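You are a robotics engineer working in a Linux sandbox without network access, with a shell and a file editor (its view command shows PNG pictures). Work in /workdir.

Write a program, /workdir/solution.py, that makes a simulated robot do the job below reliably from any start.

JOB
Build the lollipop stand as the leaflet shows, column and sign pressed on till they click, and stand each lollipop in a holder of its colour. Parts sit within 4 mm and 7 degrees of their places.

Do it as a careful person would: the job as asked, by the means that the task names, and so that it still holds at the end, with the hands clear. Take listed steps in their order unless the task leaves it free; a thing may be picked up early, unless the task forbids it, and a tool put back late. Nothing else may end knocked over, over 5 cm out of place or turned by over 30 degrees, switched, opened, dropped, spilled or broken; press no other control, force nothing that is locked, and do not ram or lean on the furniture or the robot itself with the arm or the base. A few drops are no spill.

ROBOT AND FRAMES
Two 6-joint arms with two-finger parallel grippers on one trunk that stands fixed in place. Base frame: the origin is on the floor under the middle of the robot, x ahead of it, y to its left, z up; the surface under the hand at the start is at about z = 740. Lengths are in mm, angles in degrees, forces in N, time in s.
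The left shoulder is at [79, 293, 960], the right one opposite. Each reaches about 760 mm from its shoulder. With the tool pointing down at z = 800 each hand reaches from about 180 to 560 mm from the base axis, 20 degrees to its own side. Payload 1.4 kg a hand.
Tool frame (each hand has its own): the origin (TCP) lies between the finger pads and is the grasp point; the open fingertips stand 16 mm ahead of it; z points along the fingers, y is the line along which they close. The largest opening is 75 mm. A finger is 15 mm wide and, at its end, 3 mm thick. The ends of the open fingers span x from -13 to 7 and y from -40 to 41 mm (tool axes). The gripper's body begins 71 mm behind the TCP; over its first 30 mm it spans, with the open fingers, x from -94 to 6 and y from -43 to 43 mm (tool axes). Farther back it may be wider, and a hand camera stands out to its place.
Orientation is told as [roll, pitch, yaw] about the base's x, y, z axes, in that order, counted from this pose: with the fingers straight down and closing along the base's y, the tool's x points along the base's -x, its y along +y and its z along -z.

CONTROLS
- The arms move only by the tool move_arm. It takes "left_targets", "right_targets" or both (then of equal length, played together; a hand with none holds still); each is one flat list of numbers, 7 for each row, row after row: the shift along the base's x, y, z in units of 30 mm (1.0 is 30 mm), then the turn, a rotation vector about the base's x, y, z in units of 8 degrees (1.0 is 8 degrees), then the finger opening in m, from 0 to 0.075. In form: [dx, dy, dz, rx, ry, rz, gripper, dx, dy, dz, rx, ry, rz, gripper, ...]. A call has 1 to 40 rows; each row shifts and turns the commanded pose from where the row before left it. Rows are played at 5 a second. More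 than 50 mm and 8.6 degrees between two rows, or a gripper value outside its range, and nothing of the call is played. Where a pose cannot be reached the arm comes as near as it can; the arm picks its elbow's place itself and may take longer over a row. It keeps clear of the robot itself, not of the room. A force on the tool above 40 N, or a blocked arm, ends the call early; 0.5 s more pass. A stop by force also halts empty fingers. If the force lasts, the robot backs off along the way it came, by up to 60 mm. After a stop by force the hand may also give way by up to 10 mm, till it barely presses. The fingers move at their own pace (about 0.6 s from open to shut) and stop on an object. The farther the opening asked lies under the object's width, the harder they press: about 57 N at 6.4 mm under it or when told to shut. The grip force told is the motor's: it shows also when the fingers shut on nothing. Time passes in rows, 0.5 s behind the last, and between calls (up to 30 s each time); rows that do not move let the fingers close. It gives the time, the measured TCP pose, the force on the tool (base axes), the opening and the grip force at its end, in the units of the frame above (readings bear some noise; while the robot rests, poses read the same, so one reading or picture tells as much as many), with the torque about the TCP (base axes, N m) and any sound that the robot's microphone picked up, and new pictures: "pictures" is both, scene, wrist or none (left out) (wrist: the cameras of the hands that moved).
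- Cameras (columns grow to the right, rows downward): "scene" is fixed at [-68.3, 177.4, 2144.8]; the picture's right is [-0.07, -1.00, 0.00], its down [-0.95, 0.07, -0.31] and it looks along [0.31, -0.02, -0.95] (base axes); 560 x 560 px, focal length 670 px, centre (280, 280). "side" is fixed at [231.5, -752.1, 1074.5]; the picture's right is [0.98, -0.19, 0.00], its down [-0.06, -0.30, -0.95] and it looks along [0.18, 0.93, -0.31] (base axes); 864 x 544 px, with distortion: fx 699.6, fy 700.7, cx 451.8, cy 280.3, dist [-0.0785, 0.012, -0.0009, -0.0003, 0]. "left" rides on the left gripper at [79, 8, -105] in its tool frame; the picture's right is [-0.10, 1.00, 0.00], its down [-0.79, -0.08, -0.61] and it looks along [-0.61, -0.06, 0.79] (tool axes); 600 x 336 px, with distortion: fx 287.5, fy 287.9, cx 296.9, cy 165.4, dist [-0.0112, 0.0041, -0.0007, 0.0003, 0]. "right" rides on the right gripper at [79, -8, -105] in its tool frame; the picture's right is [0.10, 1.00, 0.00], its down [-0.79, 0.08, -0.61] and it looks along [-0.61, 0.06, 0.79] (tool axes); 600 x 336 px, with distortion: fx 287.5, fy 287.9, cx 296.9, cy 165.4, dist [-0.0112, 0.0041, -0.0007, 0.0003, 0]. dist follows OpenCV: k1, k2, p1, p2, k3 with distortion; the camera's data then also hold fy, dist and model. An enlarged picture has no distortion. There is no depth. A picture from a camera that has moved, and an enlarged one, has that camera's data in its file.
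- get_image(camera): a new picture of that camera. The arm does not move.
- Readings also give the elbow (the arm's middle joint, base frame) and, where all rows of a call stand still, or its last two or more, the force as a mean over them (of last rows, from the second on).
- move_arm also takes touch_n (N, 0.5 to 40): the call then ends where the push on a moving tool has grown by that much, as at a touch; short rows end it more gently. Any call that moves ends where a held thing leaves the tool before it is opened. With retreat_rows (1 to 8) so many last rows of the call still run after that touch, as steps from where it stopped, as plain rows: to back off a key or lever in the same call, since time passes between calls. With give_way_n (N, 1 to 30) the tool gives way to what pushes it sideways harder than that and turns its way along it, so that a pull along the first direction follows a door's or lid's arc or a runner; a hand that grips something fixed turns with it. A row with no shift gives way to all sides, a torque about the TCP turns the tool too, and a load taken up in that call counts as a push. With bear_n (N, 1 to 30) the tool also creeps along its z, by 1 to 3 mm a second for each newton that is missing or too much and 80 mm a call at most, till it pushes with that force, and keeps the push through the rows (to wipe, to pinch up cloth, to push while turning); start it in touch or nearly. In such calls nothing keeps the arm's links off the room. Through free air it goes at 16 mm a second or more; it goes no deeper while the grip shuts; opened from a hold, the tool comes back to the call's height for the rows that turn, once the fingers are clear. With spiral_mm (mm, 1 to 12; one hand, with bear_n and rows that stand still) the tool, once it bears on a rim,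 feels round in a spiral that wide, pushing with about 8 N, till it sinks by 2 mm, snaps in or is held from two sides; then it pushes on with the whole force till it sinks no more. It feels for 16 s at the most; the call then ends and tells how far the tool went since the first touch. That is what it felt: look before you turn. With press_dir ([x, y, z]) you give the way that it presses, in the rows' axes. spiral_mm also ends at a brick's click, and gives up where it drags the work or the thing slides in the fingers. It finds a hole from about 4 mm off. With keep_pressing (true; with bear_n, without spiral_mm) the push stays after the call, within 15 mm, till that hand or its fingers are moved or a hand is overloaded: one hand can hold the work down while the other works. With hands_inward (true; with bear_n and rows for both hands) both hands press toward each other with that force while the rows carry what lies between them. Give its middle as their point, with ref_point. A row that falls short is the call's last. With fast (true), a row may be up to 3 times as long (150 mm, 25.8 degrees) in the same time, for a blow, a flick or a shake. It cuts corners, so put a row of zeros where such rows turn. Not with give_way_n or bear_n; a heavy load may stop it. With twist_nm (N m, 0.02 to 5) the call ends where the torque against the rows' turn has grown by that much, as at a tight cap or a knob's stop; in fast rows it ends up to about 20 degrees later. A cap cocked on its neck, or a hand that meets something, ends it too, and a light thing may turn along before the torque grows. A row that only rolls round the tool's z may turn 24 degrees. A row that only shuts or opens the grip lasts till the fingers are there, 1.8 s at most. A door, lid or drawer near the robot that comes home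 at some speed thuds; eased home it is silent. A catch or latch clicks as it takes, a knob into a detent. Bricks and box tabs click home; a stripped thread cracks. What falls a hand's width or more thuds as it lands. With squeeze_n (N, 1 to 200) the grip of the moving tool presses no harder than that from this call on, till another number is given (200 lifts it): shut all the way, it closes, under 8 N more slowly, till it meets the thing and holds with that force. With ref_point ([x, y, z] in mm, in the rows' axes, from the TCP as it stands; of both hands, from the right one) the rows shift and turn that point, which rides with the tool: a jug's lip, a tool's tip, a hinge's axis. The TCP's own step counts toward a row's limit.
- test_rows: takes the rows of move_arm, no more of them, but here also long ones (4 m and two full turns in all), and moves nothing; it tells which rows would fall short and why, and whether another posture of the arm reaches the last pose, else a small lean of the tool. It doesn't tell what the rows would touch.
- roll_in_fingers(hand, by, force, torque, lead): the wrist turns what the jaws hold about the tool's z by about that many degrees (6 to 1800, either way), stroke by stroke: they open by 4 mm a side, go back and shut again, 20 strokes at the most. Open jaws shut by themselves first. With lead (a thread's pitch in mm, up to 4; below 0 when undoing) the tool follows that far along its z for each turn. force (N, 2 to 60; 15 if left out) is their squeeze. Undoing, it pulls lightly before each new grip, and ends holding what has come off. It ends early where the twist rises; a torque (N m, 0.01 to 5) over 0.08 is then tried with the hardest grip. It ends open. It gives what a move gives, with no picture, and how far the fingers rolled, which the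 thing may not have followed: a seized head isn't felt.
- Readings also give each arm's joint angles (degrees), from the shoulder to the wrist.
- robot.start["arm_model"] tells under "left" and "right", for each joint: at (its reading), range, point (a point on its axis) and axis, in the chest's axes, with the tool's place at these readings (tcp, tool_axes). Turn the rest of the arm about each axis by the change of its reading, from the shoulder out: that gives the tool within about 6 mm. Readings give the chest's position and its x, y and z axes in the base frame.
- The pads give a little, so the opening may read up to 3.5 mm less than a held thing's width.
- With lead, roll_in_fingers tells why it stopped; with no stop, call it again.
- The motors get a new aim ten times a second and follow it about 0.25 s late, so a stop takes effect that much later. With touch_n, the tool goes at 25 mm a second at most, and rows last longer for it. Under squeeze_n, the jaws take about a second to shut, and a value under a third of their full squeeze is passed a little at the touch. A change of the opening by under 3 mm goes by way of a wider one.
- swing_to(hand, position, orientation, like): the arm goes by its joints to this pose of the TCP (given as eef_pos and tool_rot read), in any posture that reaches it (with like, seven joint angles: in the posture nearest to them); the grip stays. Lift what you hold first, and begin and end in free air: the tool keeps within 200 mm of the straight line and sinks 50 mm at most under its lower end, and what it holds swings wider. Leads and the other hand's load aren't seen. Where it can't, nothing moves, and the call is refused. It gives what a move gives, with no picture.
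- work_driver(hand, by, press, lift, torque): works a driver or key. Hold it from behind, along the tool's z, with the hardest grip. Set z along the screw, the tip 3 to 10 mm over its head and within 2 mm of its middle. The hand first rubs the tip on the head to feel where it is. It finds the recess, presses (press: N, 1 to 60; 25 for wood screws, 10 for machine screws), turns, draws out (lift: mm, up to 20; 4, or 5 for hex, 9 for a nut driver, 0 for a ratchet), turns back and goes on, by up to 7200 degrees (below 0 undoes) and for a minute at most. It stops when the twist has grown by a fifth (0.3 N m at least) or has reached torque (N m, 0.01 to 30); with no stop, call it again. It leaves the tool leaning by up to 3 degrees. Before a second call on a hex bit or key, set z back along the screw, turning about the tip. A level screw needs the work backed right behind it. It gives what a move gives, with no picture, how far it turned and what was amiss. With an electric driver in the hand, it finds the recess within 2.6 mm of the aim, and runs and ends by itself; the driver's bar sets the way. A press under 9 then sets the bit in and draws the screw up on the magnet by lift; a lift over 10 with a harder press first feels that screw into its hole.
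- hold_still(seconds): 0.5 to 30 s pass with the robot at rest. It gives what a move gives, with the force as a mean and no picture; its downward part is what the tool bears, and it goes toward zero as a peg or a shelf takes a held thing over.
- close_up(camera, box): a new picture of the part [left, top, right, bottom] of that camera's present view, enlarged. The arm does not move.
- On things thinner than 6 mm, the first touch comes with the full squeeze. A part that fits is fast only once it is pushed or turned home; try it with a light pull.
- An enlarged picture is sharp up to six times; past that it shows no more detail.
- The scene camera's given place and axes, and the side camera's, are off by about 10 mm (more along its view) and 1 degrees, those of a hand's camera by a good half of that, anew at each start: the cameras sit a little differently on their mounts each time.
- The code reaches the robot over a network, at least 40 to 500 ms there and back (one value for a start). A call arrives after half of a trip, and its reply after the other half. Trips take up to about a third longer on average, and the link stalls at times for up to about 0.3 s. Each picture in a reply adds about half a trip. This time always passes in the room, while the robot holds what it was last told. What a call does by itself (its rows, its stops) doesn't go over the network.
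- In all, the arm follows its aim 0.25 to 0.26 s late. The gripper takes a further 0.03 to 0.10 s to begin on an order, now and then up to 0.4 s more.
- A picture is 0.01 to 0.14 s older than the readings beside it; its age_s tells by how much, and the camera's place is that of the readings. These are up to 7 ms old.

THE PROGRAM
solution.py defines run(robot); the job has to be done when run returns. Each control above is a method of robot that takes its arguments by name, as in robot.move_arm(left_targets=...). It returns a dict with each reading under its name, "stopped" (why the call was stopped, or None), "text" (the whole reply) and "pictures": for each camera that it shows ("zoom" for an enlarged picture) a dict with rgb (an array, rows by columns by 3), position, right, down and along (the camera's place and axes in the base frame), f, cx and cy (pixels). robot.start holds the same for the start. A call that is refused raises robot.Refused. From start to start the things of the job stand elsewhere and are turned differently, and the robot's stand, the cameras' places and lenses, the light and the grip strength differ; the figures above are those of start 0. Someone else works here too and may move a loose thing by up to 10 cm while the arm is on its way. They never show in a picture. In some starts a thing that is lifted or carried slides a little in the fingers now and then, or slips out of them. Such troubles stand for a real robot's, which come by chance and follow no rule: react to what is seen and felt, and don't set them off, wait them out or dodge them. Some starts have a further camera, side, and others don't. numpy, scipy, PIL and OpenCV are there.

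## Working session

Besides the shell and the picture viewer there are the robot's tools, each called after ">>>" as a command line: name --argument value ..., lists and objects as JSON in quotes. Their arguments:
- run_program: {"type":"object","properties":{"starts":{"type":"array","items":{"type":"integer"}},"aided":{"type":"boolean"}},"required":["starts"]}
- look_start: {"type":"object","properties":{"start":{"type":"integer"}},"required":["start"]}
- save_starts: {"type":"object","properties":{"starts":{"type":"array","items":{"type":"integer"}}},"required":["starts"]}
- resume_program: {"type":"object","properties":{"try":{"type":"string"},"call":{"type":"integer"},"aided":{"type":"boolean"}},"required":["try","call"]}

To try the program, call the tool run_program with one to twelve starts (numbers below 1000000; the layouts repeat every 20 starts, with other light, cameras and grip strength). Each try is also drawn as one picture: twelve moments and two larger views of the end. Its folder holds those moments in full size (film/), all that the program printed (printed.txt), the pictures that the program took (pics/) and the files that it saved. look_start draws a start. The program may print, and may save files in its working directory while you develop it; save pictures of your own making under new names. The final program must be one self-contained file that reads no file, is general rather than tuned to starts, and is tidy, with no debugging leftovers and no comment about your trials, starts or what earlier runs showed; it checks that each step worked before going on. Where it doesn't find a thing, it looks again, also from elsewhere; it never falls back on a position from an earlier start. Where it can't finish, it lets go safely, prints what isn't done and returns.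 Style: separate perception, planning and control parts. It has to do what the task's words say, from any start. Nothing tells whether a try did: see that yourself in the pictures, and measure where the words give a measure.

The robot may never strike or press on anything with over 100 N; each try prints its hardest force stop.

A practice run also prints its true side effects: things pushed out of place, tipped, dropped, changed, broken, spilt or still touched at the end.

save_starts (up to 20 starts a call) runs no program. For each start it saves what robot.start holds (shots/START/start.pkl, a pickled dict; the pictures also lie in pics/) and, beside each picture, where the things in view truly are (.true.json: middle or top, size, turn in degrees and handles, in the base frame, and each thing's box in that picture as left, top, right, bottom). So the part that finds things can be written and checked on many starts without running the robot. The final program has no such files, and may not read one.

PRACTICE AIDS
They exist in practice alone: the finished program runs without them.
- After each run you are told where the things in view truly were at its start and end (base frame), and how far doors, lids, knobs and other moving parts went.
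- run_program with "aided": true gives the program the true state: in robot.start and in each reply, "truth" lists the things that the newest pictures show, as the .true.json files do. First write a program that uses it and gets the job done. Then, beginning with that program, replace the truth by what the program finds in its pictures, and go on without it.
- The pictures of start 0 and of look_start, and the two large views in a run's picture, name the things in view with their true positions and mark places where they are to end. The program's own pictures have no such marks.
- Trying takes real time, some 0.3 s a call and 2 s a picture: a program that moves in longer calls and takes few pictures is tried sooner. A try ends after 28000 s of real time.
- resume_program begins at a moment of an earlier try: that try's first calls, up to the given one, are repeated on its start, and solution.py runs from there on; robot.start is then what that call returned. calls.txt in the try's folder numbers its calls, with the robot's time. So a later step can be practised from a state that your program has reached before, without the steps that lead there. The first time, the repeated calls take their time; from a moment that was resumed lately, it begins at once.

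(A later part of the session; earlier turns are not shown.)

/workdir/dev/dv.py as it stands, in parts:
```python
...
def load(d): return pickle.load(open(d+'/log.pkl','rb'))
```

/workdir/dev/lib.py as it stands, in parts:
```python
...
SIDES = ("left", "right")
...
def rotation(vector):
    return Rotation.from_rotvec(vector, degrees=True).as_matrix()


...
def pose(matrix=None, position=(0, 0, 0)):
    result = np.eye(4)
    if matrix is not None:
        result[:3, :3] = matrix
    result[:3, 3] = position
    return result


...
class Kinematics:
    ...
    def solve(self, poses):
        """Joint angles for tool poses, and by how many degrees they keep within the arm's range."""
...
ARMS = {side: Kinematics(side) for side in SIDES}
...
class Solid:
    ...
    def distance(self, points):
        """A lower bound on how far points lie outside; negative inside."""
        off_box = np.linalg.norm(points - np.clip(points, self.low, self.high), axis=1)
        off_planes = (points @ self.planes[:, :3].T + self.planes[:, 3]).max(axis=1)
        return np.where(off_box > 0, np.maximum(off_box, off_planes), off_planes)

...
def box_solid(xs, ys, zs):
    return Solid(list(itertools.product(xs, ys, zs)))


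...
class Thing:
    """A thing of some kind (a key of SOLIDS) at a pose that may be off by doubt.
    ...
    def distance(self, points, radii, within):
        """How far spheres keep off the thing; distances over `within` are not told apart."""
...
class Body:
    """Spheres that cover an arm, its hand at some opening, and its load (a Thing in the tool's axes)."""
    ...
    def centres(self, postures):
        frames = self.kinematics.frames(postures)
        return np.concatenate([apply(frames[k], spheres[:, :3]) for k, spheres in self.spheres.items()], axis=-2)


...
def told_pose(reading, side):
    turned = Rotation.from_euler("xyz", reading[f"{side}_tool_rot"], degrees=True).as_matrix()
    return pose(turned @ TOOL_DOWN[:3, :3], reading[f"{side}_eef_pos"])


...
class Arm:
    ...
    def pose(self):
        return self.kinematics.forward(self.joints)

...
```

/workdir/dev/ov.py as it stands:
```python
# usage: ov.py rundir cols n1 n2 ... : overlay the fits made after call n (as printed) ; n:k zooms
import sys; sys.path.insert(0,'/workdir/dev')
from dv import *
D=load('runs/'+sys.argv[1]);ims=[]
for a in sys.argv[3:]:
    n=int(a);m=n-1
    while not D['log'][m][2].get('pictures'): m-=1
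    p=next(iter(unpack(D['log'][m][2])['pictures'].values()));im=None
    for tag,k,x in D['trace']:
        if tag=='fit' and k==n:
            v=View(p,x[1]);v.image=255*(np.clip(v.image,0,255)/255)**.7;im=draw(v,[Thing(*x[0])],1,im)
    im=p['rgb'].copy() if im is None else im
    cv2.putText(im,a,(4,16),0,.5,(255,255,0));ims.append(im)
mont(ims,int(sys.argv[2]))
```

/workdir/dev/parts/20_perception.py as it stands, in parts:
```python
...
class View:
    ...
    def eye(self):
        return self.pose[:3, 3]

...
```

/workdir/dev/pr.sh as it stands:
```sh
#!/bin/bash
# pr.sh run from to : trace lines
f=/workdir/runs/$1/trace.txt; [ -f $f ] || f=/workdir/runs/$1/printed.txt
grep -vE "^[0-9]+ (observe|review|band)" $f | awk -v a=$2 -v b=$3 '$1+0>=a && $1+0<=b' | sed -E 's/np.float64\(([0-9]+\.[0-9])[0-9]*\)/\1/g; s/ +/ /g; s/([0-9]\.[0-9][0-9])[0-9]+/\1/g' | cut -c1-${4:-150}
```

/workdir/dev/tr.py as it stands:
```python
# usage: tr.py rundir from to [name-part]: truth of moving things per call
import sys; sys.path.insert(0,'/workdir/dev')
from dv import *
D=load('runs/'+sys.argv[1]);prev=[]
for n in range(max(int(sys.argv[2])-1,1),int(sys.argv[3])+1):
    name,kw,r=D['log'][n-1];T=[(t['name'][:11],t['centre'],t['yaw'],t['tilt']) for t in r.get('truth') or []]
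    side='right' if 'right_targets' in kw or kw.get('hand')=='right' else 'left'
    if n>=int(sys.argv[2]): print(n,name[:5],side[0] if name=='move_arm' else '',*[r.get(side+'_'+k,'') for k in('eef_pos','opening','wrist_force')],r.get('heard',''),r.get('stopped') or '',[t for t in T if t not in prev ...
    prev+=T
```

View /workdir/view/a.png

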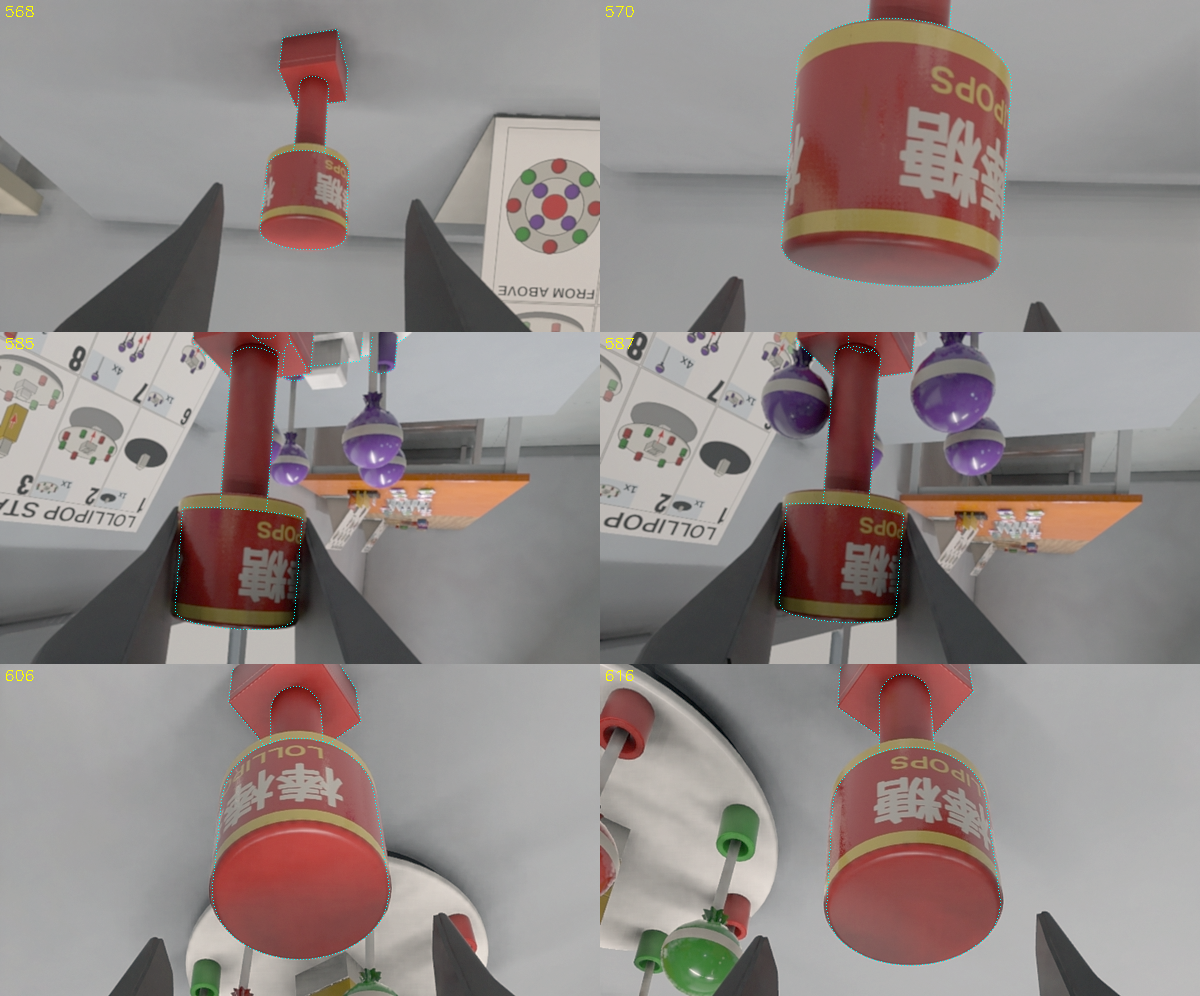

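```bash
cd /workdir; dev/pr.sh 014_start3 395 445 110;  python dev/tr.py 014_start3 410 413 | cut -c1-170; grep -n "^41[34]" runs/014_start3/calls.txt | cut -c1-400
```

```text
395 held 0.87 196 [ 0.25 0.24 -0.01 0.22 -0.16 0.31]
395 stand large tier 0.0 0
397 held 0.86 192 [ 0.05 0.03 0.01 0.01 -0.02 0.05]
397 stand large tier 0.0 0
409 settle [5.92 3.88 2.71 3.38 2.55 2.28 2.08 3.24 1.04 0.99 1.05 1.31]
410 engage [-1.05 0.88 -1.57]
411 lowered [ 0.92 0.17 15.06] False
412 pressed 5 [-0.65 -1.11 11.33] False [0.3, 1.1, 3.0]
413 SETBACK the right arm stopped in row 3 (right hand): the arm was blocked; the commanded pose is now the me
414 held 0.82 273 [ 0.27 0.23 -0.02 0.23 -0.28 0.39]
430 ==== next small tier [296. 174. 741.61] None {'left': 0.0, 'right': 0.0}
432 measure small tier 0.94 252 [ 0.69 3.28 -0.16]
434 measure small tier 0.97 400 [0.61 0.74 0.35]
437 settle [1.63 0.79]
438 closed 33.1 [ 3.57 -0.17 25.46 1. ]
440 held 0.95 286 [ 0.95 -0.74 0.21 -0.04 0.31 -0.38]
442 held 0.95 297 [-0.01 0.03 -0.03 0. 0.02 0.02]
442 stand large tier 0.33 25
444 held 0.95 294 [-0.02 0.03 0.02 0.02 -0. -0.01]
444 stand large tier 0.33 27
410 move_ r [465.5, 80.1, 918.5] 14.1 [-6.0, -5.7, -1.9]   [('small stand', [485.0, 120.0, 913.0], -89.0, 1)]
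411 move_ r [466.7, 79.1, 900.9] 14.1 [-2.3, -1.4, 5.6]   [('small stand', [485.0, 120.0, 897.0], -89.0, 2)]
412 move_ r [465.2, 78.0, 897.8] 14.1 [0.3, 1.1, 3.0]   [('small stand', [485.0, 120.0, 894.0], -89.0, 2), ('apple lolli', [536.0, 70.0, 808.0], -152.0, 3)]
413 move_ r [465.7, 79.9, 888.2] 14.1 [0.3, 0.2, 0.3]  stopped in row 3 (right hand): the arm was blocked; the commanded pose is now the measured one [('small stand', [48
413:413 860.8 s move_arm
414:414 860.9 s close_up
```

```bash
cd /workdir; dev/pr.sh 014_start3 378 394 130; dev/pr.sh 014_start3 445 483 110 | grep -vE "held|stand";  python dev/tr.py 014_start3 446 456 | cut -c1-140; python dev/ov.py 014_start3 2 395 414 442 444; python - <<'EOF'
import sys; sys.path.insert(0,'/workdir/dev')
from dv import *
D=load('runs/014_start3');print(D['log'][412][2]['text'][:300]);print([t for t in D['log'][412][2]['truth'] if 'small' in t['name']]);print(np.reshape(D['log'][412][1]['right_targets'],(-1,7)))
EOF
```

```text
378 ==== next small tier [595.54 -93.05 742.1 ] None {'left': 0.0, 'right': 0.0}
381 measure small tier 0.96 289 [-6.36 13.84 -1.76]
385 measure small tier 0.95 244 [-0.68 0.35 -0.67]
387 measure small tier 0.96 394 [-1.14 0.6 -1.33]
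390 settle [2.37 0.83]
391 closed 14.2 [-14.17 -0.35 50.99 1. ]
393 held 0.88 296 [ 1.18 -0.6 -0.57 0.18 -0.06 -1.34]
450 settle [2.17 1.35 5.88 2.43 1.25 1.13 0.79]
451 engage [ 2.79 -0.49 9. ]
455 settle [2.92 2. 0.81]
456 engage [ 2.51 -1.64 9.78]
462 settle [3.52 1.74 2.25 1.21 0.45]
463 engage [3.94 0.32 8.67]
468 settle [5.35 3.29 1.66 0.55]
469 engage [ 0.74 -0.86 9.16]
477 settle [1.8 4.53 2.58 2.7 1.34 1.32 0.23]
478 engage [2.57 2.09 9.39]
482 settle [4.36 1.85 0.8 ]
483 engage [ 2.52 -0.56 9.35]
483 SETBACK the small tier does not go onto its post
446 move_ l [486.4, 118.6, 946.9] 33.1 [10.3, -4.3, 2.3]   [('small stand', [490.0, 118.0, 933.0], 1.0, 0)]
447 move_ l [484.3, 119.7, 939.5] 33.1 [8.8, -3.3, 1.8]   [('small stand', [488.0, 119.0, 926.0], 1.0, 1)]
448 move_ l [482.6, 118.9, 939.5] 33.1 [2.7, -0.5, -1.1]   [('small stand', [487.0, 119.0, 926.0], 0.0, 1)]
449 move_ l [483.0, 119.3, 942.4] 33.1 [-2.3, 1.5, -2.2]   [('small stand', [487.0, 119.0, 929.0], 0.0, 1)]
450 move_ l [483.0, 119.5, 941.3] 33.1 [-6.1, 2.4, -2.6]   [('small stand', [487.0, 119.0, 928.0], 0.0, 1)]
451 move_ l [484.5, 118.8, 937.1] 33.1 [7.0, -3.5, 4.9]   [('small stand', [489.0, 118.0, 924.0], 0.0, 1), ('apple lolli', [538.0, 77.0, 808
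452 move_ l [481.2, 119.2, 940.1] 33.1 [-6.8, 2.9, -3.1]   []
453 close       []
454 move_ l [484.4, 120.7, 938.7] 33.1 [-7.0, 0.7, -3.1]   [('small stand', [488.0, 119.0, 926.0], 0.0, 1)]
455 move_ l [483.4, 121.8, 939.2] 33.1 [-0.1, -0.7, -1.8]   [('small stand', [487.0, 120.0, 926.0], 1.0, 1)]
456 move_ l [484.9, 120.2, 936.9] 33.1 [4.6, -2.3, 3.6]   [('small stand', [489.0, 120.0, 924.0], 1.0, 0)]
clock: 860.8
left_eef_pos: [62.3, 484.4, 1014.7]
left_tool_rot: [-3.6, 0.4, 96.4]
left_wrist_force: [0.1, -0.6, -0.4]
left_torque: [-0.01, 0.01, 0.0]
left_opening: 54.0
left_grip_force: 0.0
left_joint angles: [-93.3, -9.0, 0.0, 105.1, 84.1, 86.4, 3.1]
left_elbow: [61.2, 281.0, 1221.3]
right_eef_pos:
[{'name': 'small stand tier', 'centre': [485.0, 120.0, 883.0], 'size': [104.0, 104.0, 24.0], 'yaw': -89.0, 'tilt': 1, 'foot_top_z': [870.0, 896.0]}]
[[-0.23 -0.22 -0.35 -0.23  0.23 -0.    0.  ]
 [-0.24 -0.23 -0.33 -0.23  0.23 -0.    0.  ]
 [-0.24 -0.23 -0.32 -0.23  0.23 -0.    0.  ]]
```

View /workdir/view/a.png

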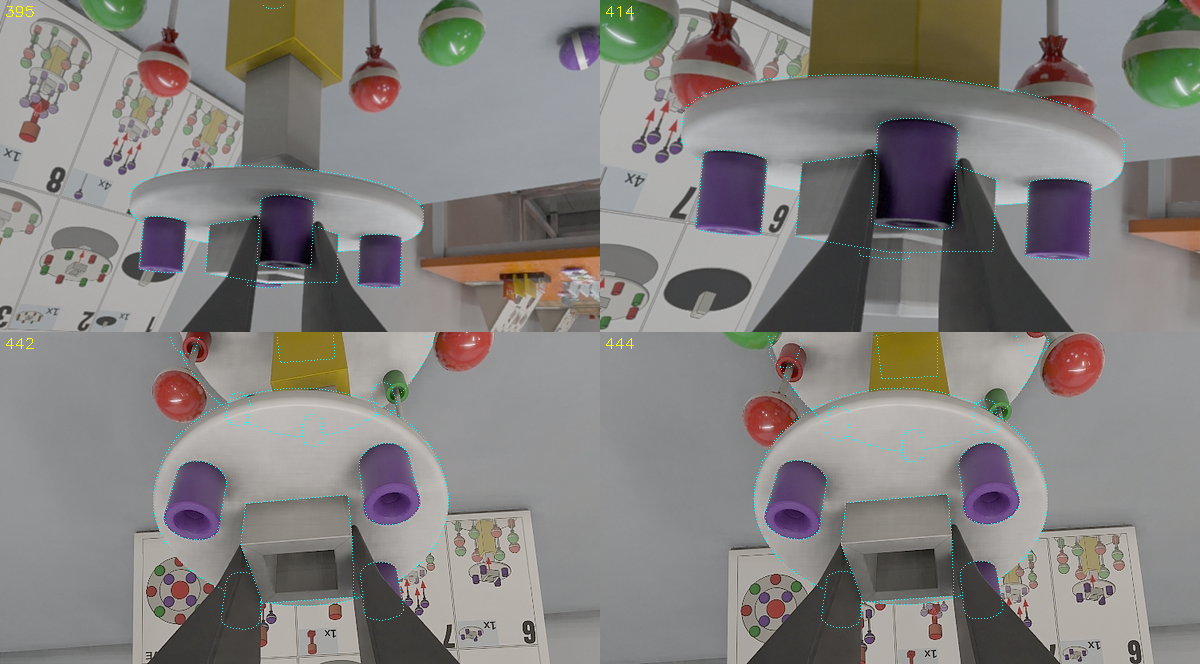

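```bash
cd /workdir; python - <<'EOF'
import sys; sys.path.insert(0,'/workdir/dev')
from dv import *
for run in ('014_start3','014_start0','014_start6','014_start19'):
  D=load('runs/'+run);prev=None
  for n,(name,kw,r) in enumerate(D['log'],1):
    for t in r.get('truth') or []:
        if t['name']=='stand column' and abs(t['centre'][2]-846)<3 and (t['centre'],t['yaw'],t['tilt'])!=prev:
            prev=(t['centre'],t['yaw'],t['tilt']);print(run,n,prev)
D=load('runs/014_start3')
print(D['log'][412][2]['stopped'])
for n in range(414,420):
    name,kw,r=D['log'][n-1];print(n,name,len(kw.get('right_targets',[]))//7,r.get('right_eef_pos'),r.get('right_wrist_force'),r.get('heard'),[(t['centre'],t['tilt']) for t in r['truth'] if 'small' in t['name']])
EOF
```

```text
014_start3 94 ([484.0, 120.0, 847.0], 90.0, 0)
014_start3 95 ([485.0, 120.0, 846.0], 90.0, 0)
014_start3 415 ([484.0, 125.0, 846.0], 94.0, 0)
014_start0 70 ([426.0, 479.0, 846.0], 47.0, 1)
014_start0 80 ([434.0, 170.0, 847.0], -1.0, 1)
014_start0 81 ([434.0, 170.0, 846.0], -1.0, 0)
014_start0 83 ([435.0, 170.0, 846.0], -1.0, 0)
014_start6 82 ([385.0, -30.0, 846.0], 179.0, 0)
014_start19 70 ([225.0, 522.0, 848.0], 143.0, 1)
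014_start19 88 ([385.0, 20.0, 846.0], 89.0, 0)
stopped in row 3 (right hand): the arm was blocked; the commanded pose is now the measured one
414 close_up 0 None None None [([485.0, 120.0, 883.0], 1)]
415 move_arm 20 [290.4, 105.1, 782.8] [1.3, 0.3, 1.4] None [([289.0, 154.0, 774.0], 2)]
416 swing_to 0 [289.4, 102.9, 781.6] [0.3, -0.2, 0.5] None [([287.0, 152.0, 772.0], 3)]
417 move_arm 6 [298.3, 111.6, 758.1] [-0.3, 1.0, 3.3] None [([294.0, 162.0, 752.0], 0)]
418 move_arm 1 [298.0, 111.2, 756.7] [-0.5, -0.1, 2.0] None [([294.0, 162.0, 752.0], 0)]
419 move_arm 4 [298.9, 110.9, 795.0] [-1.6, 0.9, -4.8] None [([294.0, 162.0, 752.0], 0)]
```

```bash
cd /workdir; dev/pr.sh 014_start19 296 336 105 | grep -v push; echo; dev/pr.sh 014_start19 355 385 105 | grep -vE "push|stand "; echo; python dev/tr.py 014_start19 310 314 | cut -c1-170
```

```text
296 settle [2.5 2.57 3.11 0.66]
297 dip [-1.17 -1.55 -2.59]
298 down [-0.3 -0.39 -1.24]
299 stand large tier 0.98 349
299 mouth 0.78 0.00
302 stands 0.90
304 ==== next green [ 240.82 -428.04 753.4 ] ('large tier', 7) {'left': 0.4, 'right': 0.1}
307 measure green 0.92 80 [-2.84 -2.58 0.22]
309 measure green 0.87 100 [-0.12 -0.34 -0.19]
314 settle [7.32 7.85 6.89 8.08]
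314 SETBACK the right arm does not get to its pose
324 ==== next green [ 240. -430. 753.7] ('large tier', 7) {'left': 0.5, 'right': 0.4}
327 measure green 0.91 80 [-2.63 -0.71 -0.1 ]
329 measure green 0.83 95 [ 1.01 0.63 -0.18]
334 settle [6.39 7.97 7.79 7.77]
334 SETBACK the right arm does not get to its pose

361 ball [-4.27 0.01 7.45] stick 13.32 -1.87 0.30 1.14
361 swung 15.0 -1.68
364 ball [-3.07 0.01 8.35] stick 13.82 -4.12 0.30 1.36
366 ball [-2.99 0.01 8.41] stick 14.82 -4.25 0.29 1.31
368 ball [-2.42 0.01 8.82] stick 19.82 -4.74 0.30 1.02
370 ball [-2.02 0.01 9.11] stick 23.07 -5.24 0.27 0.94
372 ball [-3.08 0.01 8.36] stick 13.82 -3.87 0.27 0.95
374 ball [-2.75 0.01 8.59] stick 16.57 -4.5 0.31 1.29
376 ball [-3.08 0.01 8.36] stick 14.57 -4.12 0.28 1.11
377 settle [3.67 0.82]
378 dip [ 1.46 -1.6 5.17]
380 ball [-3. 0.01 8.42] stick 14.82 -4.12 0.30 1.37
382 ball [-2.75 0.01 8.59] stick 17.07 -4.62 0.30 1.01
384 ball [-2.27 0.01 8.95] stick 20.82 -5.24 0.29 1.09
385 SETBACK the green lollipop does not go into its holder

310 move_ r [232.4, -427.7, 781.7] 45.1 [-3.3, 1.4, 2.7]   []
311 move_ r [232.0, -427.3, 760.9] 45.1 [-2.1, 1.5, 1.9]   []
312 move_ r [231.2, -427.2, 760.3] 45.1 [-0.5, 0.7, 0.6]   []
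313 move_ r [231.5, -428.2, 760.3] 45.1 [1.2, 0.1, -0.3]   []
314 move_ r [231.3, -426.8, 760.0] 45.1 [-2.7, 2.2, 1.4]   []
```

```bash
cd /workdir; dev/pr.sh 014_start6 490 529 105 | grep -vE "push"|head -30; echo; dev/pr.sh 014_start6 585 618 105 | grep -vE "push" | head -16; echo; dev/pr.sh 014_start6 655 667 105 | grep -vE "push"
```

```text
492 measure purple 0.91 77 [-0.74 2.21 -1.33]
494 measure purple 0.84 97 [ 1.28 0.37 -0.24]
498 settle [2.28 2.01 0.32]
499 closed 24.6 [-4.43 0.57 7.06 1. ]
507 ball [-4.28 0.04 7.2 ] stick 19.86 -1.75 0.38 1.01
507 swung 20.0 -0.14
510 ball [-4.21 0.04 7.27] stick 20.36 -1.5 0.30 1.02
510 stand small tier 0.93 169
512 ball [-4.06 0.04 7.4 ] stick 22.11 -1.75 0.31 1.31
512 stand small tier 0.95 173
514 ball [-3.1 0.04 8.28] stick 28.86 -2.37 0.30 0.99
514 stand small tier 0.96 171
516 ball [-4.29 0.04 7.21] stick 19.86 -1.37 0.33 1.06
516 stand small tier 0.95 175
518 ball [-3.92 0.04 7.55] stick 22.36 -2.0 0.31 1.26
518 stand small tier 0.93 165
520 ball [-3.18 0.04 8.22] stick 27.36 -2.12 0.31 1.07
520 stand small tier 0.94 166
522 ball [-4.3 0.04 7.22] stick 19.61 -1.37 0.33 1.06
522 stand small tier 0.97 177
524 ball [-3.71 0.04 7.76] stick 23.61 -1.87 0.31 1.19
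524 stand small tier 0.95 170
526 ball [-3.34 0.04 8.1 ] stick 26.61 -2.12 0.32 0.92
526 stand small tier 0.97 176
528 ball [-4.08 0.04 7.43] stick 20.86 -1.5 0.33 1.01
528 stand small tier 0.96 177
529 SETBACK the purple lollipop does not go into its holder

587 settle [1.97 1.31]
588 closed 24.6 [-6.7 0.67 6.34 1. ]
596 ball [-6.77 0.02 6.27] stick 20.07 -4.0 0.41 0.83
596 swung 20.0 0.07
599 ball [-6.27 0.02 6.75] stick 24.07 -4.74 0.33 1.00
599 stand small tier 0.97 166
601 ball [-5.47 0.02 7.51] stick 30.32 -5.49 0.32 0.97
601 stand small tier 0.97 168
603 ball [-4.66 0.02 8.25] stick 36.07 -5.99 0.32 1.04
603 stand small tier 0.91 161
605 ball [-3.48 0.02 9.33] stick 43.07 -7.11 0.29 0.99
605 stand small tier 0.94 169
607 ball [-4.82 0.02 8.14] stick 33.82 -5.87 0.35 0.86
607 stand small tier 0.9 160
609 ball [-4.3 0.02 8.61] stick 37.32 -6.73 0.30 1.03
609 stand small tier 0.97 174

656 ball [-1.1 0.02 12.03] stick 45.99 -8.96 0.31 0.94
656 stand small tier 0.96 171
658 ball [-0.72 0.02 12.35] stick 47.74 -8.59 0.31 0.73
658 stand small tier 0.96 165
660 ball [-0.34 0.02 12.67] stick 50.74 -8.72 0.29 0.84
660 stand small tier 0.98 154
662 ball [-0.34 0.02 12.67] stick 50.49 -8.72 0.30 0.72
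662 stand small tier 0.95 128
667 settle [3.28 3.12 1.26 6.56 6.01 5.77]
667 SETBACK the left arm does not get to its pose
```

```bash
cd /workdir; python dev/ov.py 014_start6 2 510 514 599 601; cp view/a.png view/b.png;  python dev/ov.py 014_start19 2 364 368 329 376; python - <<'EOF'
import cv2,numpy as np
cv2.imwrite('/workdir/view/a.png',np.vstack([cv2.imread('/workdir/view/b.png'),cv2.imread('/workdir/view/a.png')]))
EOF
python dev/tr.py 014_start6 509 515 | cut -c1-150;  python dev/tr.py 014_start19 363 369 | cut -c1-150; python - <<'EOF'
import sys; sys.path.insert(0,'/workdir/dev')
from dv import *
D=load('runs/014_start19')
for n in (310,311,314): r=D['log'][n-1][2];print(r['right_joint angles'],r['right_tool_rot'],r['right_elbow'],r['text'][-200:].split('\n')[-1], ARMS['right'].solve(told_pose(r,'right')))
print([l for l in D['log'][310][2]['text'].split('\n') if not l.startswith(('left','right'))][:6])
EOF
```

```text
509 move_ l [345.1, -2.4, 991.7] 24.7 [-4.3, 4.5, -3.2]   [('grape lolli', [353.0, 2.0, 953.0], -131.0, 1)]
510 close       [('grape lolli', [353.0, 1.0, 953.0], -131.0, 1)]
511 move_ l [344.7, -2.5, 985.9] 24.7 [0.9, 0.1, -0.4]   [('grape lolli', [353.0, 2.0, 946.0], -131.0, 0)]
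512 close       []
513 move_ l [345.6, -1.6, 991.2] 24.7 [3.4, -3.4, 1.2]   [('grape lolli', [354.0, 1.0, 951.0], -131.0, 3)]
514 close       []
515 move_ l [346.5, -1.4, 991.9] 24.7 [3.6, -3.2, 2.2]   [('grape lolli', [357.0, -3.0, 952.0], -131.0, 10)]
363 move_ l [429.0, 65.2, 873.2] 24.3 [-3.4, 2.4, -0.9]   [('apple lolli', [432.0, 70.0, 831.0], -80.0, 3)]
364 close       []
365 move_ l [431.7, 65.8, 871.3] 24.3 [3.0, -2.3, -0.9]   [('apple lolli', [435.0, 70.0, 828.0], -80.0, 1)]
366 close       []
367 move_ l [433.7, 66.1, 873.9] 24.3 [8.1, -4.6, 0.0]   [('apple lolli', [439.0, 71.0, 830.0], -80.0, 1)]
368 close       []
369 move_ l [432.2, 63.1, 875.2] 24.3 [5.0, -2.3, 0.6]   [('apple lolli', [441.0, 69.0, 832.0], -80.0, 5)]
[-31.3, 38.1, 0.0, 113.3, 53.1, 94.8, -7.4] [-1.4, 25.0, -23.1] [215.0, -395.9, 1168.3] chest axes: [[1.0, 0.0, 0.0], [0.0, 1.0, 0.0], [0.0, 0.0, 1.0]] (array([-31.27,  38.15,  23.3 ,  53.14,  -4.83,  -7.42]), np.float64(34.85501733338827))
[-31.3, 41.4, 0.0, 113.8, 49.2, 94.9, -7.0] [-1.6, 24.8, -23.6] [226.0, -402.3, 1156.6] chest axes: [[1.0, 0.0, 0.0], [0.0, 1.0, 0.0], [0.0, 0.0, 1.0]] (array([-31.32,  41.4 ,  23.82,  49.18,  -4.82,  -7.03]), np.float64(38.81617982630884))
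[-31.2, 41.8, 0.0, 113.6, 49.4, 94.8, -7.5] [-1.3, 25.3, -23.0] [228.2, -401.2, 1154.4] chest axes: [[1.0, 0.0, 0.0], [0.0, 1.0, 0.0], [0.0, 0.0, 1.0]] (array([-31.23,  41.87,  23.59,  49.44,  -4.8 ,  -7.46]), np.float64(38.56196526264925))
['clock: 623.8', 'chest position: [0.1, 0.2, 960.2]', 'chest axes: [[1.0, 0.0, 0.0], [0.0, 1.0, 0.0], [0.0, 0.0, 1.0]]']
```

View /workdir/view/a.png

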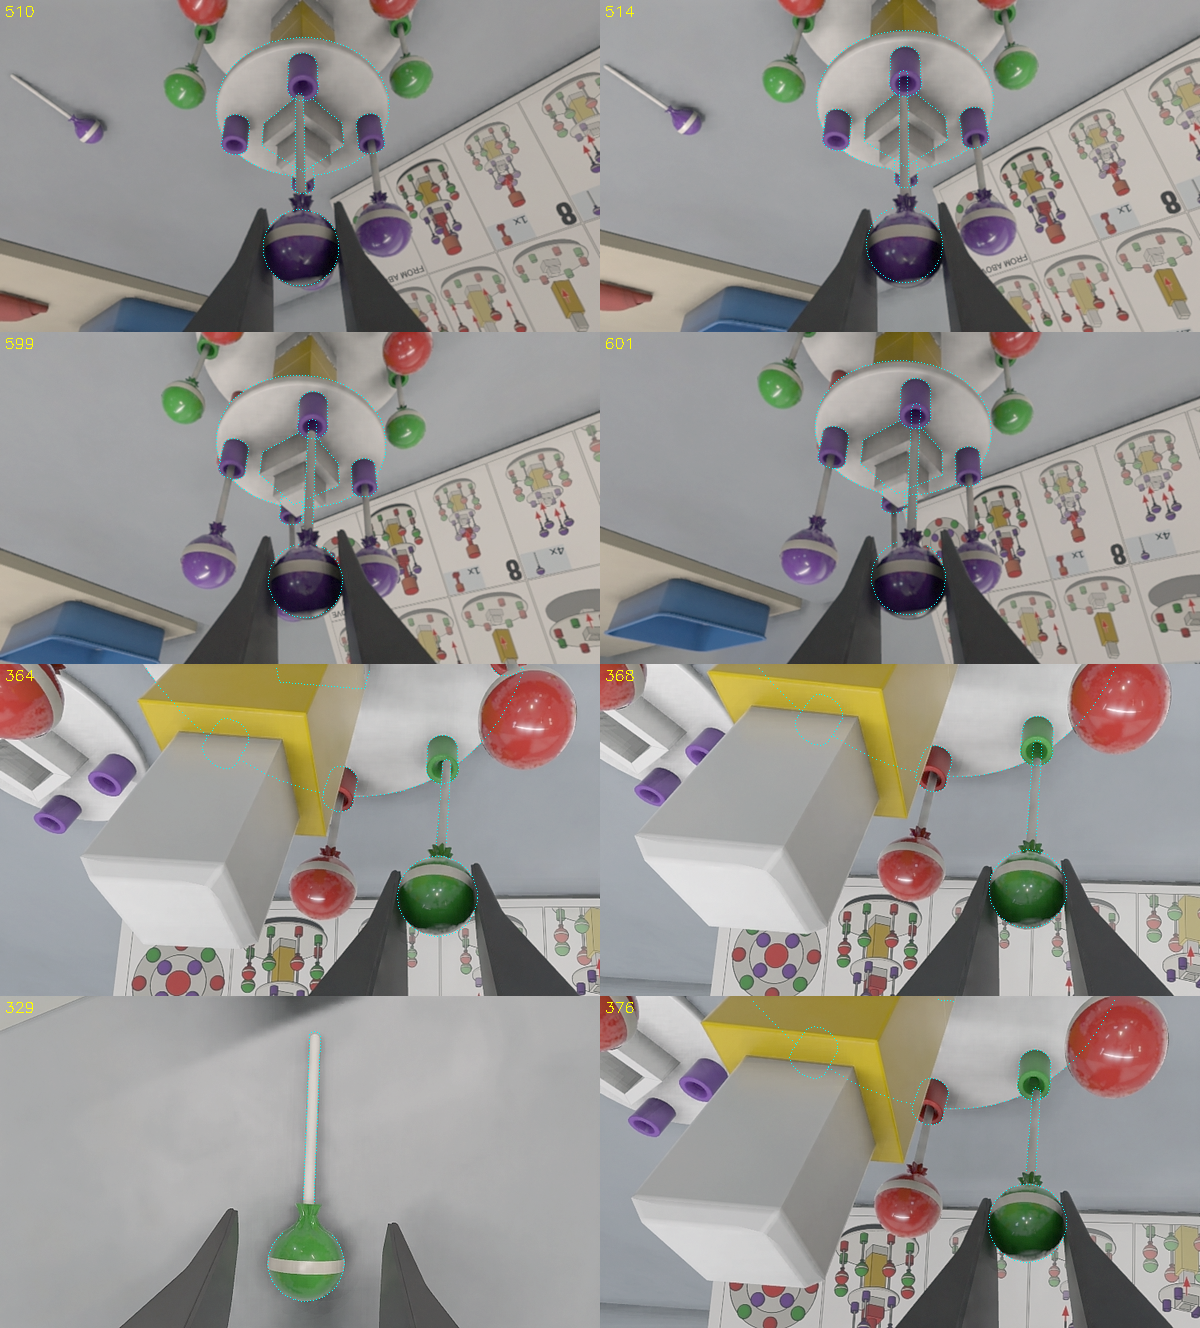

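```bash
cd /workdir; cat > dev/x/b1.py <<'EOF'
import sys; sys.path.insert(0,'/workdir/dev')
from dv import *
bar=Thing('bar',np.eye(4),[box_solid((-40,182),(-401,401),(830,896))])
for run in sys.argv[1:]:
  D=load('runs/'+run);cmd={s:told_pose(D['start'],s) for s in SIDES};last=None
  for n,(name,kw,r) in enumerate(D['log'],1):
    if name=='swing_to': cmd[kw['hand']]=told_pose({kw['hand']+'_eef_pos':kw['position'],kw['hand']+'_tool_rot':kw['orientation']},kw['hand'])
    if name!='move_arm': continue
    s='left' if 'left_targets' in kw else 'right'
    for row in np.reshape(kw[s+'_targets'],(-1,7)): cmd[s]=pose(rotation(row[3:6]*8)@cmd[s][:3,:3],cmd[s][:3,3]+row[:3]*30)
    act=told_pose(r,s)
    if r['stopped']: cmd[s]=act
    b=Body(s,r[s+'_opening']);g=[]
    for T in (cmd[s],act):
        c=b.centres(ARMS[s].solve(T)[0]);d=bar.distance(c,b.radii,100);g.append((d.min().round(1),c[d.argmin()].round(),b.radii[d.argmin()].round()))
    m=act[:3,3]-cmd[s][:3,3]
    if g[0][0]<28 and (last is None or n-last>3): print(run,n,s[0],'cmd gap',g[0][0],'act',*g[1],'miss',m.round(1));last=n
EOF
python dev/x/b1.py 014_start19 014_start6 014_start0 014_start3 | head -50
```

```text
014_start19 67 l cmd gap 20.4 act 21.6 [144. 443. 910.] 23.0 miss [0.9 1.4 2.7]
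014_start19 99 r cmd gap 20.1 act 22.6 [ 228. -360.  880.] 23.0 miss [2.7 0.8 2. ]
014_start19 103 r cmd gap 23.0 act 20.5 [ 226. -360.  850.] 23.0 miss [-4.1  0.  -3.2]
014_start19 114 l cmd gap 26.9 act 27.6 [229. -84. 896.] 19.0 miss [ 1.7 -4.   6.5]
014_start19 118 l cmd gap 8.1 act 10.4 [213.  34. 908.] 23.0 miss [ 1.1 -3.1  5.4]
014_start19 122 l cmd gap 17.3 act 16.7 [218. -62. 867.] 19.0 miss [-1.   2.  -8.2]
014_start19 133 r cmd gap 16.7 act 19.0 [ 218. -353.  917.] 23.0 miss [3.  1.2 1.3]
014_start19 137 r cmd gap 9.3 act 11.2 [ 216. -354.  889.] 23.0 miss [2.8 2.1 1.2]
014_start19 308 r cmd gap 25.2 act 22.2 [ 201. -420.  932.] 23.0 miss [-1.2  5.2  3.7]
014_start19 312 r cmd gap 14.0 act 4.7 [ 201. -420.  903.] 23.0 miss [-3.8  5.4  2.1]
014_start19 328 r cmd gap 27.6 act 21.4 [ 201. -420.  931.] 23.0 miss [-3.2  5.3  0.7]
014_start19 332 r cmd gap 13.5 act 4.5 [ 202. -419.  903.] 23.0 miss [-4.3  4.9  2. ]
014_start19 348 l cmd gap 13.8 act 14.4 [217. 162. 909.] 23.0 miss [ 0.9 -3.5  0.9]
014_start19 352 l cmd gap 16.0 act 13.8 [219. 165. 881.] 23.0 miss [-3.7 -2.2 -2.8]
014_start6 95 r cmd gap 26.7 act 28.8 [ 218. -346.  933.] 23.0 miss [-1.4  0.3  3.8]
014_start6 103 l cmd gap 25.0 act 31.7 [200. -33. 943.] 19.0 miss [-5.  -8.8 11.5]
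014_start6 123 l cmd gap 20.1 act 21.4 [216. 337. 925.] 23.0 miss [ 0.8 -2.1 -0.4]
014_start6 127 l cmd gap 13.7 act 10.8 [216. 337. 895.] 23.0 miss [-6.6 -2.1 -2.2]
014_start6 134 r cmd gap 25.8 act 26.3 [217. -29. 925.] 19.0 miss [-5.2  6.4  6.3]
014_start6 173 l cmd gap 27.9 act 30.1 [182.  65. 945.] 19.0 miss [-4.3 -4.2  2.2]
014_start6 194 r cmd gap 19.5 act 20.9 [ 207. -156.  932.] 23.0 miss [-0.3  3.1  2.9]
014_start6 198 r cmd gap 3.9 act 4.4 [ 209. -159.  902.] 23.0 miss [0.6 0.6 1.2]
014_start6 220 l cmd gap 23.6 act 24.3 [190.  74. 939.] 19.0 miss [-3.7 -4.   0.6]
014_start6 246 l cmd gap 13.8 act 13.6 [210. 270. 920.] 23.0 miss [-0.8  1.5  1.3]
014_start6 250 l cmd gap 9.7 act 7.6 [213. 270. 891.] 23.0 miss [-3.1  3.4  1.5]
014_start6 254 l cmd gap 26.8 act 23.0 [214. 271. 929.] 23.0 miss [-4.  -1.1 -4. ]
014_start6 292 l cmd gap 24.4 act 26.5 [185.  71. 941.] 19.0 miss [-5.4 -5.3  2.5]
014_start6 334 l cmd gap 25.7 act 28.4 [208. -15. 940.] 23.0 miss [ 2.4 -0.8  4.7]
014_start6 348 l cmd gap 8.3 act 10.0 [214.  68. 905.] 23.0 miss [ 1.4 -0.9  3.7]
014_start6 352 l cmd gap 12.2 act 10.2 [215.  69. 877.] 23.0 miss [-3.4  2.1 -3.2]
014_start6 425 l cmd gap 13.7 act 14.2 [217. 213. 908.] 23.0 miss [0.7 0.  2.6]
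014_start6 429 l cmd gap 15.5 act 13.5 [218. 214. 879.] 23.0 miss [-2.2  2.1  2.3]
014_start6 461 r cmd gap 15.3 act 18.9 [ 214. -223.  922.] 23.0 miss [3.3 1.4 3.8]
014_start6 465 r cmd gap 7.4 act 8.9 [ 214. -225.  892.] 23.0 miss [ 2.1 -0.2  2.1]
014_start6 495 l cmd gap 26.3 act 26.2 [225. 168. 920.] 23.0 miss [-0.5  3.1  1.2]
014_start6 499 l cmd gap 20.1 act 20.4 [225. 167. 899.] 23.0 miss [0.2 0.8 3. ]
014_start6 505 r cmd gap 19.1 act 22.9 [191. -76. 937.] 19.0 miss [-4.6  5.9  4.6]
014_start6 543 r cmd gap 10.3 act 13.0 [ 216. -265.  908.] 23.0 miss [2.2 1.8 4.8]
014_start6 547 r cmd gap 9.7 act 11.5 [ 217. -265.  877.] 23.0 miss [1.4 1.  1.8]
014_start0 101 l cmd gap 25.3 act 30.3 [224. -18. 967.] 52.0 miss [ -3.3 -12.   18. ]
014_start0 183 l cmd gap 25.1 act 31.0 [224. -17. 968.] 52.0 miss [ -3.7 -12.8  21.3]
014_start0 220 l cmd gap 14.4 act 16.3 [221. 102. 904.] 23.0 miss [ 1.1 -2.8  5.5]
014_start0 224 l cmd gap 15.1 act 15.5 [220. 102. 873.] 23.0 miss [ 1.3 -3.1  3.8]
014_start0 295 l cmd gap 11.7 act 13.3 [214. 166. 854.] 19.0 miss [ 1.6 -1.4  2.8]
014_start0 299 l cmd gap 15.3 act 12.4 [213. 167. 823.] 19.0 miss [-2.8  1.   1.4]
014_start0 342 l cmd gap 16.4 act 19.0 [224.  10. 895.] 23.0 miss [ 2.9 -2.7  3.4]
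014_start0 346 l cmd gap 19.8 act 20.4 [225.  10. 867.] 23.0 miss [ 2.  -5.5  4.6]
014_start0 385 l cmd gap 26.8 act 34.7 [226. -19. 971.] 52.0 miss [ -3.1 -14.2  22.5]
014_start0 439 l cmd gap 13.3 act 12.9 [211. 418. 909.] 23.0 miss [-0.7 -3.9  2.5]
014_start0 443 l cmd gap 9.2 act 9.1 [209. 419. 879.] 23.0 miss [ 1.1 -2.5  2.2]
```

```bash
cd /workdir; cat > dev/x/b2.py <<'EOF'
import sys; sys.path.insert(0,'/workdir/dev')
from dv import *
def misses(run):
  D=load('runs/'+run);cmd={s:told_pose(D['start'],s) for s in SIDES}
  for n,(name,kw,r) in enumerate(D['log'],1):
    if name=='swing_to': cmd[kw['hand']]=told_pose({kw['hand']+'_eef_pos':kw['position'],kw['hand']+'_tool_rot':kw['orientation']},kw['hand'])
    if name!='move_arm': continue
    s='left' if 'left_targets' in kw else 'right'
    for row in np.reshape(kw[s+'_targets'],(-1,7)): cmd[s]=pose(rotation(row[3:6]*8)@cmd[s][:3,:3],cmd[s][:3,3]+row[:3]*30)
    act=told_pose(r,s)
    if r['stopped']: cmd[s]=act
    yield n,s,cmd[s],act,r
if __name__=='__main__':
  for n,s,c,a,r in misses(sys.argv[1]):
    if int(sys.argv[2])<=n<=int(sys.argv[3]) and s[0] in sys.argv[4]:
        d=ARMS[s].solve(a)[0]-ARMS[s].solve(c)[0]
        if np.abs(d).max()>float(sys.argv[5]): print(n,s[0],a[:3,3].round(),(a[:3,3]-c[:3,3]).round(1),d.round(1),r[s+'_wrist_force'],[k for k in r if not k.startswith(('left','right','chest')) and k not in('clock','text','stopped','pictures','truth')])
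EOF
python dev/x/b2.py 014_start19 280 345 r 0; python dev/x/b2.py 014_start0 98 106 lr 0
```

```text
281 r [  43. -486. 1013.] [ 0.5  0.7 -1.1] [ 0.3 -0.4  0.5 -0.4 -0.2  0.1] [1.1, -0.9, 0.4] []
282 r [ 268.  -11. 1035.] [-0.1  1.8 -0.7] [ 0.5  0.5 -0.3  0.  -0.7  0.6] [2.2, 1.6, 2.8] []
283 r [322. -21. 946.] [-4.6  8.4  3.7] [ 0.9  0.1 -0.5 -0.3  1.   0.4] [-2.3, 1.3, 4.2] []
284 r [331. -27. 946.] [-4.   7.3  3.5] [ 0.5 -0.  -0.6  0.1  1.6  0.1] [-2.6, 1.2, 2.3] []
285 r [333. -29. 945.] [-7.4  8.5 -1.2] [ 1.3  0.2 -0.5  0.6  1.   1.7] [-1.8, -0.6, 2.5] []
286 r [333. -30. 945.] [-8.9  9.3  1.6] [ 2.1 -0.6 -0.5  0.7  0.2  4.3] [-1.4, -0.4, 2.5] []
287 r [285. -53. 983.] [-1.8  7.3  4.3] [ 2.   0.8 -0.9 -1.  -2.   4.1] [1.7, 3.3, 0.5] []
289 r [  38. -485. 1012.] [-2.8  5.9 -0.3] [-1.2 -0.9  0.9  0.4 -0.2  1.3] [0.6, -1.3, -1.0] []
305 r [  37. -485. 1013.] [-3.4  5.1  0.2] [-1.4 -0.8  0.7  0.4 -0.2  1.4] [0.6, 1.5, -0.7] []
306 r [ 263. -435.  828.] [-2.7  5.4  3.8] [ 0.2 -1.7  1.5 -0.3  0.   3.5] [-3.0, -0.1, 1.3] []
308 r [ 232. -428.  790.] [-1.2  5.2  3.7] [ 0.3 -1.5  1.3 -0.2  0.1  3.4] [0.7, 0.8, 1.7] []
310 r [ 232. -428.  782.] [-5.4  5.6  3.2] [ 0.1 -1.2  1.6  0.  -0.4  3.2] [-3.3, 1.4, 2.7] []
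311 r [ 232. -427.  761.] [-5.1  6.6  3.4] [ 0.3 -1.3  1.9 -0.3 -0.3  3.6] [-2.1, 1.5, 1.9] []
312 r [ 231. -427.  760.] [-3.8  5.4  2.1] [ 0.3 -1.3  1.9 -0.8 -0.3  3.2] [-0.5, 0.7, 0.6] []
313 r [ 232. -428.  760.] [-3.4  4.6  2.1] [ 0.1 -1.1  1.6 -0.6 -0.2  3.2] [1.2, 0.1, -0.3] []
314 r [ 231. -427.  760.] [-4.6  4.6  1.8] [ 0.  -1.   1.7 -0.5 -0.3  3.2] [-2.7, 2.2, 1.4] []
315 r [ 232. -427.  760.] [-4.2  4.4  1.6] [ 0.1 -1.   1.6 -0.6 -0.4  3.2] [-0.5, 0.1, -0.2] []
316 r [ 228. -423.  800.] [-6.1  5.7 -2.9] [ 0.  -0.1  1.7 -0.8 -0.1  2.7] [1.5, -0.4, -4.3] []
317 r [  38. -484. 1014.] [-4.4  5.6 -2.1] [-1.4 -0.4  1.   0.3 -0.5  1.2] [0.3, -3.5, 0.9] []
325 r [  38. -484. 1015.] [-4.1  5.6 -1.4] [-1.4 -0.6  0.9  0.3 -0.4  1.3] [-0.4, -2.7, 0.5] []
326 r [ 248. -436.  830.] [-2.   3.6  2.2] [-0.1 -1.3  1.2 -0.2 -0.1  3.1] [-0.2, 0.3, 1.1] []
328 r [ 232. -428.  789.] [-3.2  5.3  0.7] [-0.  -1.3  1.9 -1.   0.1  3.4] [-1.8, 0.9, 0.9] []
330 r [ 233. -427.  781.] [-5.5  5.   2.5] [-0.  -1.1  1.6 -0.2 -0.4  3.2] [-3.4, 1.8, 1.1] []
331 r [ 233. -427.  761.] [-4.6  5.7  3.9] [ 0.2 -1.2  1.5  0.1 -0.3  3.5] [-2.4, 1.0, 2.2] []
332 r [ 232. -426.  760.] [-4.3  4.9  2. ] [ 0.1 -1.2  1.8 -0.7 -0.3  3.3] [-2.7, 1.2, 2.2] []
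333 r [ 232. -427.  760.] [-4.   5.1  2. ] [ 0.2 -1.3  1.9 -0.8 -0.3  3.2] [-3.5, 1.7, 1.7] []
334 r [ 231. -427.  760.] [-4.1  5.   2. ] [ 0.1 -1.3  1.9 -0.8 -0.3  3.3] [-2.1, 1.6, 0.9] []
335 r [ 231. -427.  760.] [-4.1  4.9  2.1] [ 0.2 -1.3  1.9 -0.8 -0.3  3.1] [-1.7, 1.6, 2.2] []
336 r [ 227. -422.  800.] [-6.7  6.6 -3.2] [ 0.1 -0.   1.8 -0.8 -0.2  3. ] [-0.3, 0.0, -3.3] []
337 r [  38. -484. 1013.] [-4.3  5.5 -2.9] [-1.3 -0.4  1.1  0.1 -0.5  1.1] [-0.4, 0.6, -1.5] []
98 r [ 376. -204.  878.] [-0.5  0.1  0.5] [ 0.2 -0.4  0.3 -0.3 -0.5  0.3] [-4.9, 0.4, -0.4] []
99 l [  48.  488. 1014.] [-0.3  0.8 -0.8] [-0.1  0.1  0.1 -0.3  0.1  0.2] [0.1, 1.5, 0.3] []
100 l [ 313. -193.  930.] [ 1.  -0.7  6.5] [-0.1 -0.6 -0.2  0.1  0.5 -0.1] [-1.5, 4.0, 2.4] []
101 l [ 335. -200.  844.] [ -3.3 -12.   18. ] [-0.7 -1.  -0.7 -1.2 -0.6 -0.1] [-1.0, -0.6, 3.3] []
102 l [ 345. -190.  835.] [ -5.8 -10.5  14.7] [-0.7 -1.1 -0.5 -0.5 -1.  -0.2] [-1.7, -1.7, 4.0] []
103 l [ 311. -156.  872.] [-1.4 -1.  -4.4] [-0.3  0.7 -0.2 -0.2  0.3 -0.2] [1.6, -5.3, -2.7] []
105 l [  47.  489. 1016.] [ 0.5 -0.9 -1.4] [-0.2  0.4  0.1  0.3 -0.1  0.7] [1.1, 0.1, -1.0] []
106 r [360. 158. 876.] [ 0.7 -0.4  7.2] [-0.1 -0.8 -0.1  0.4  0.2 -0.1] [-3.9, -7.3, -0.9] []
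```

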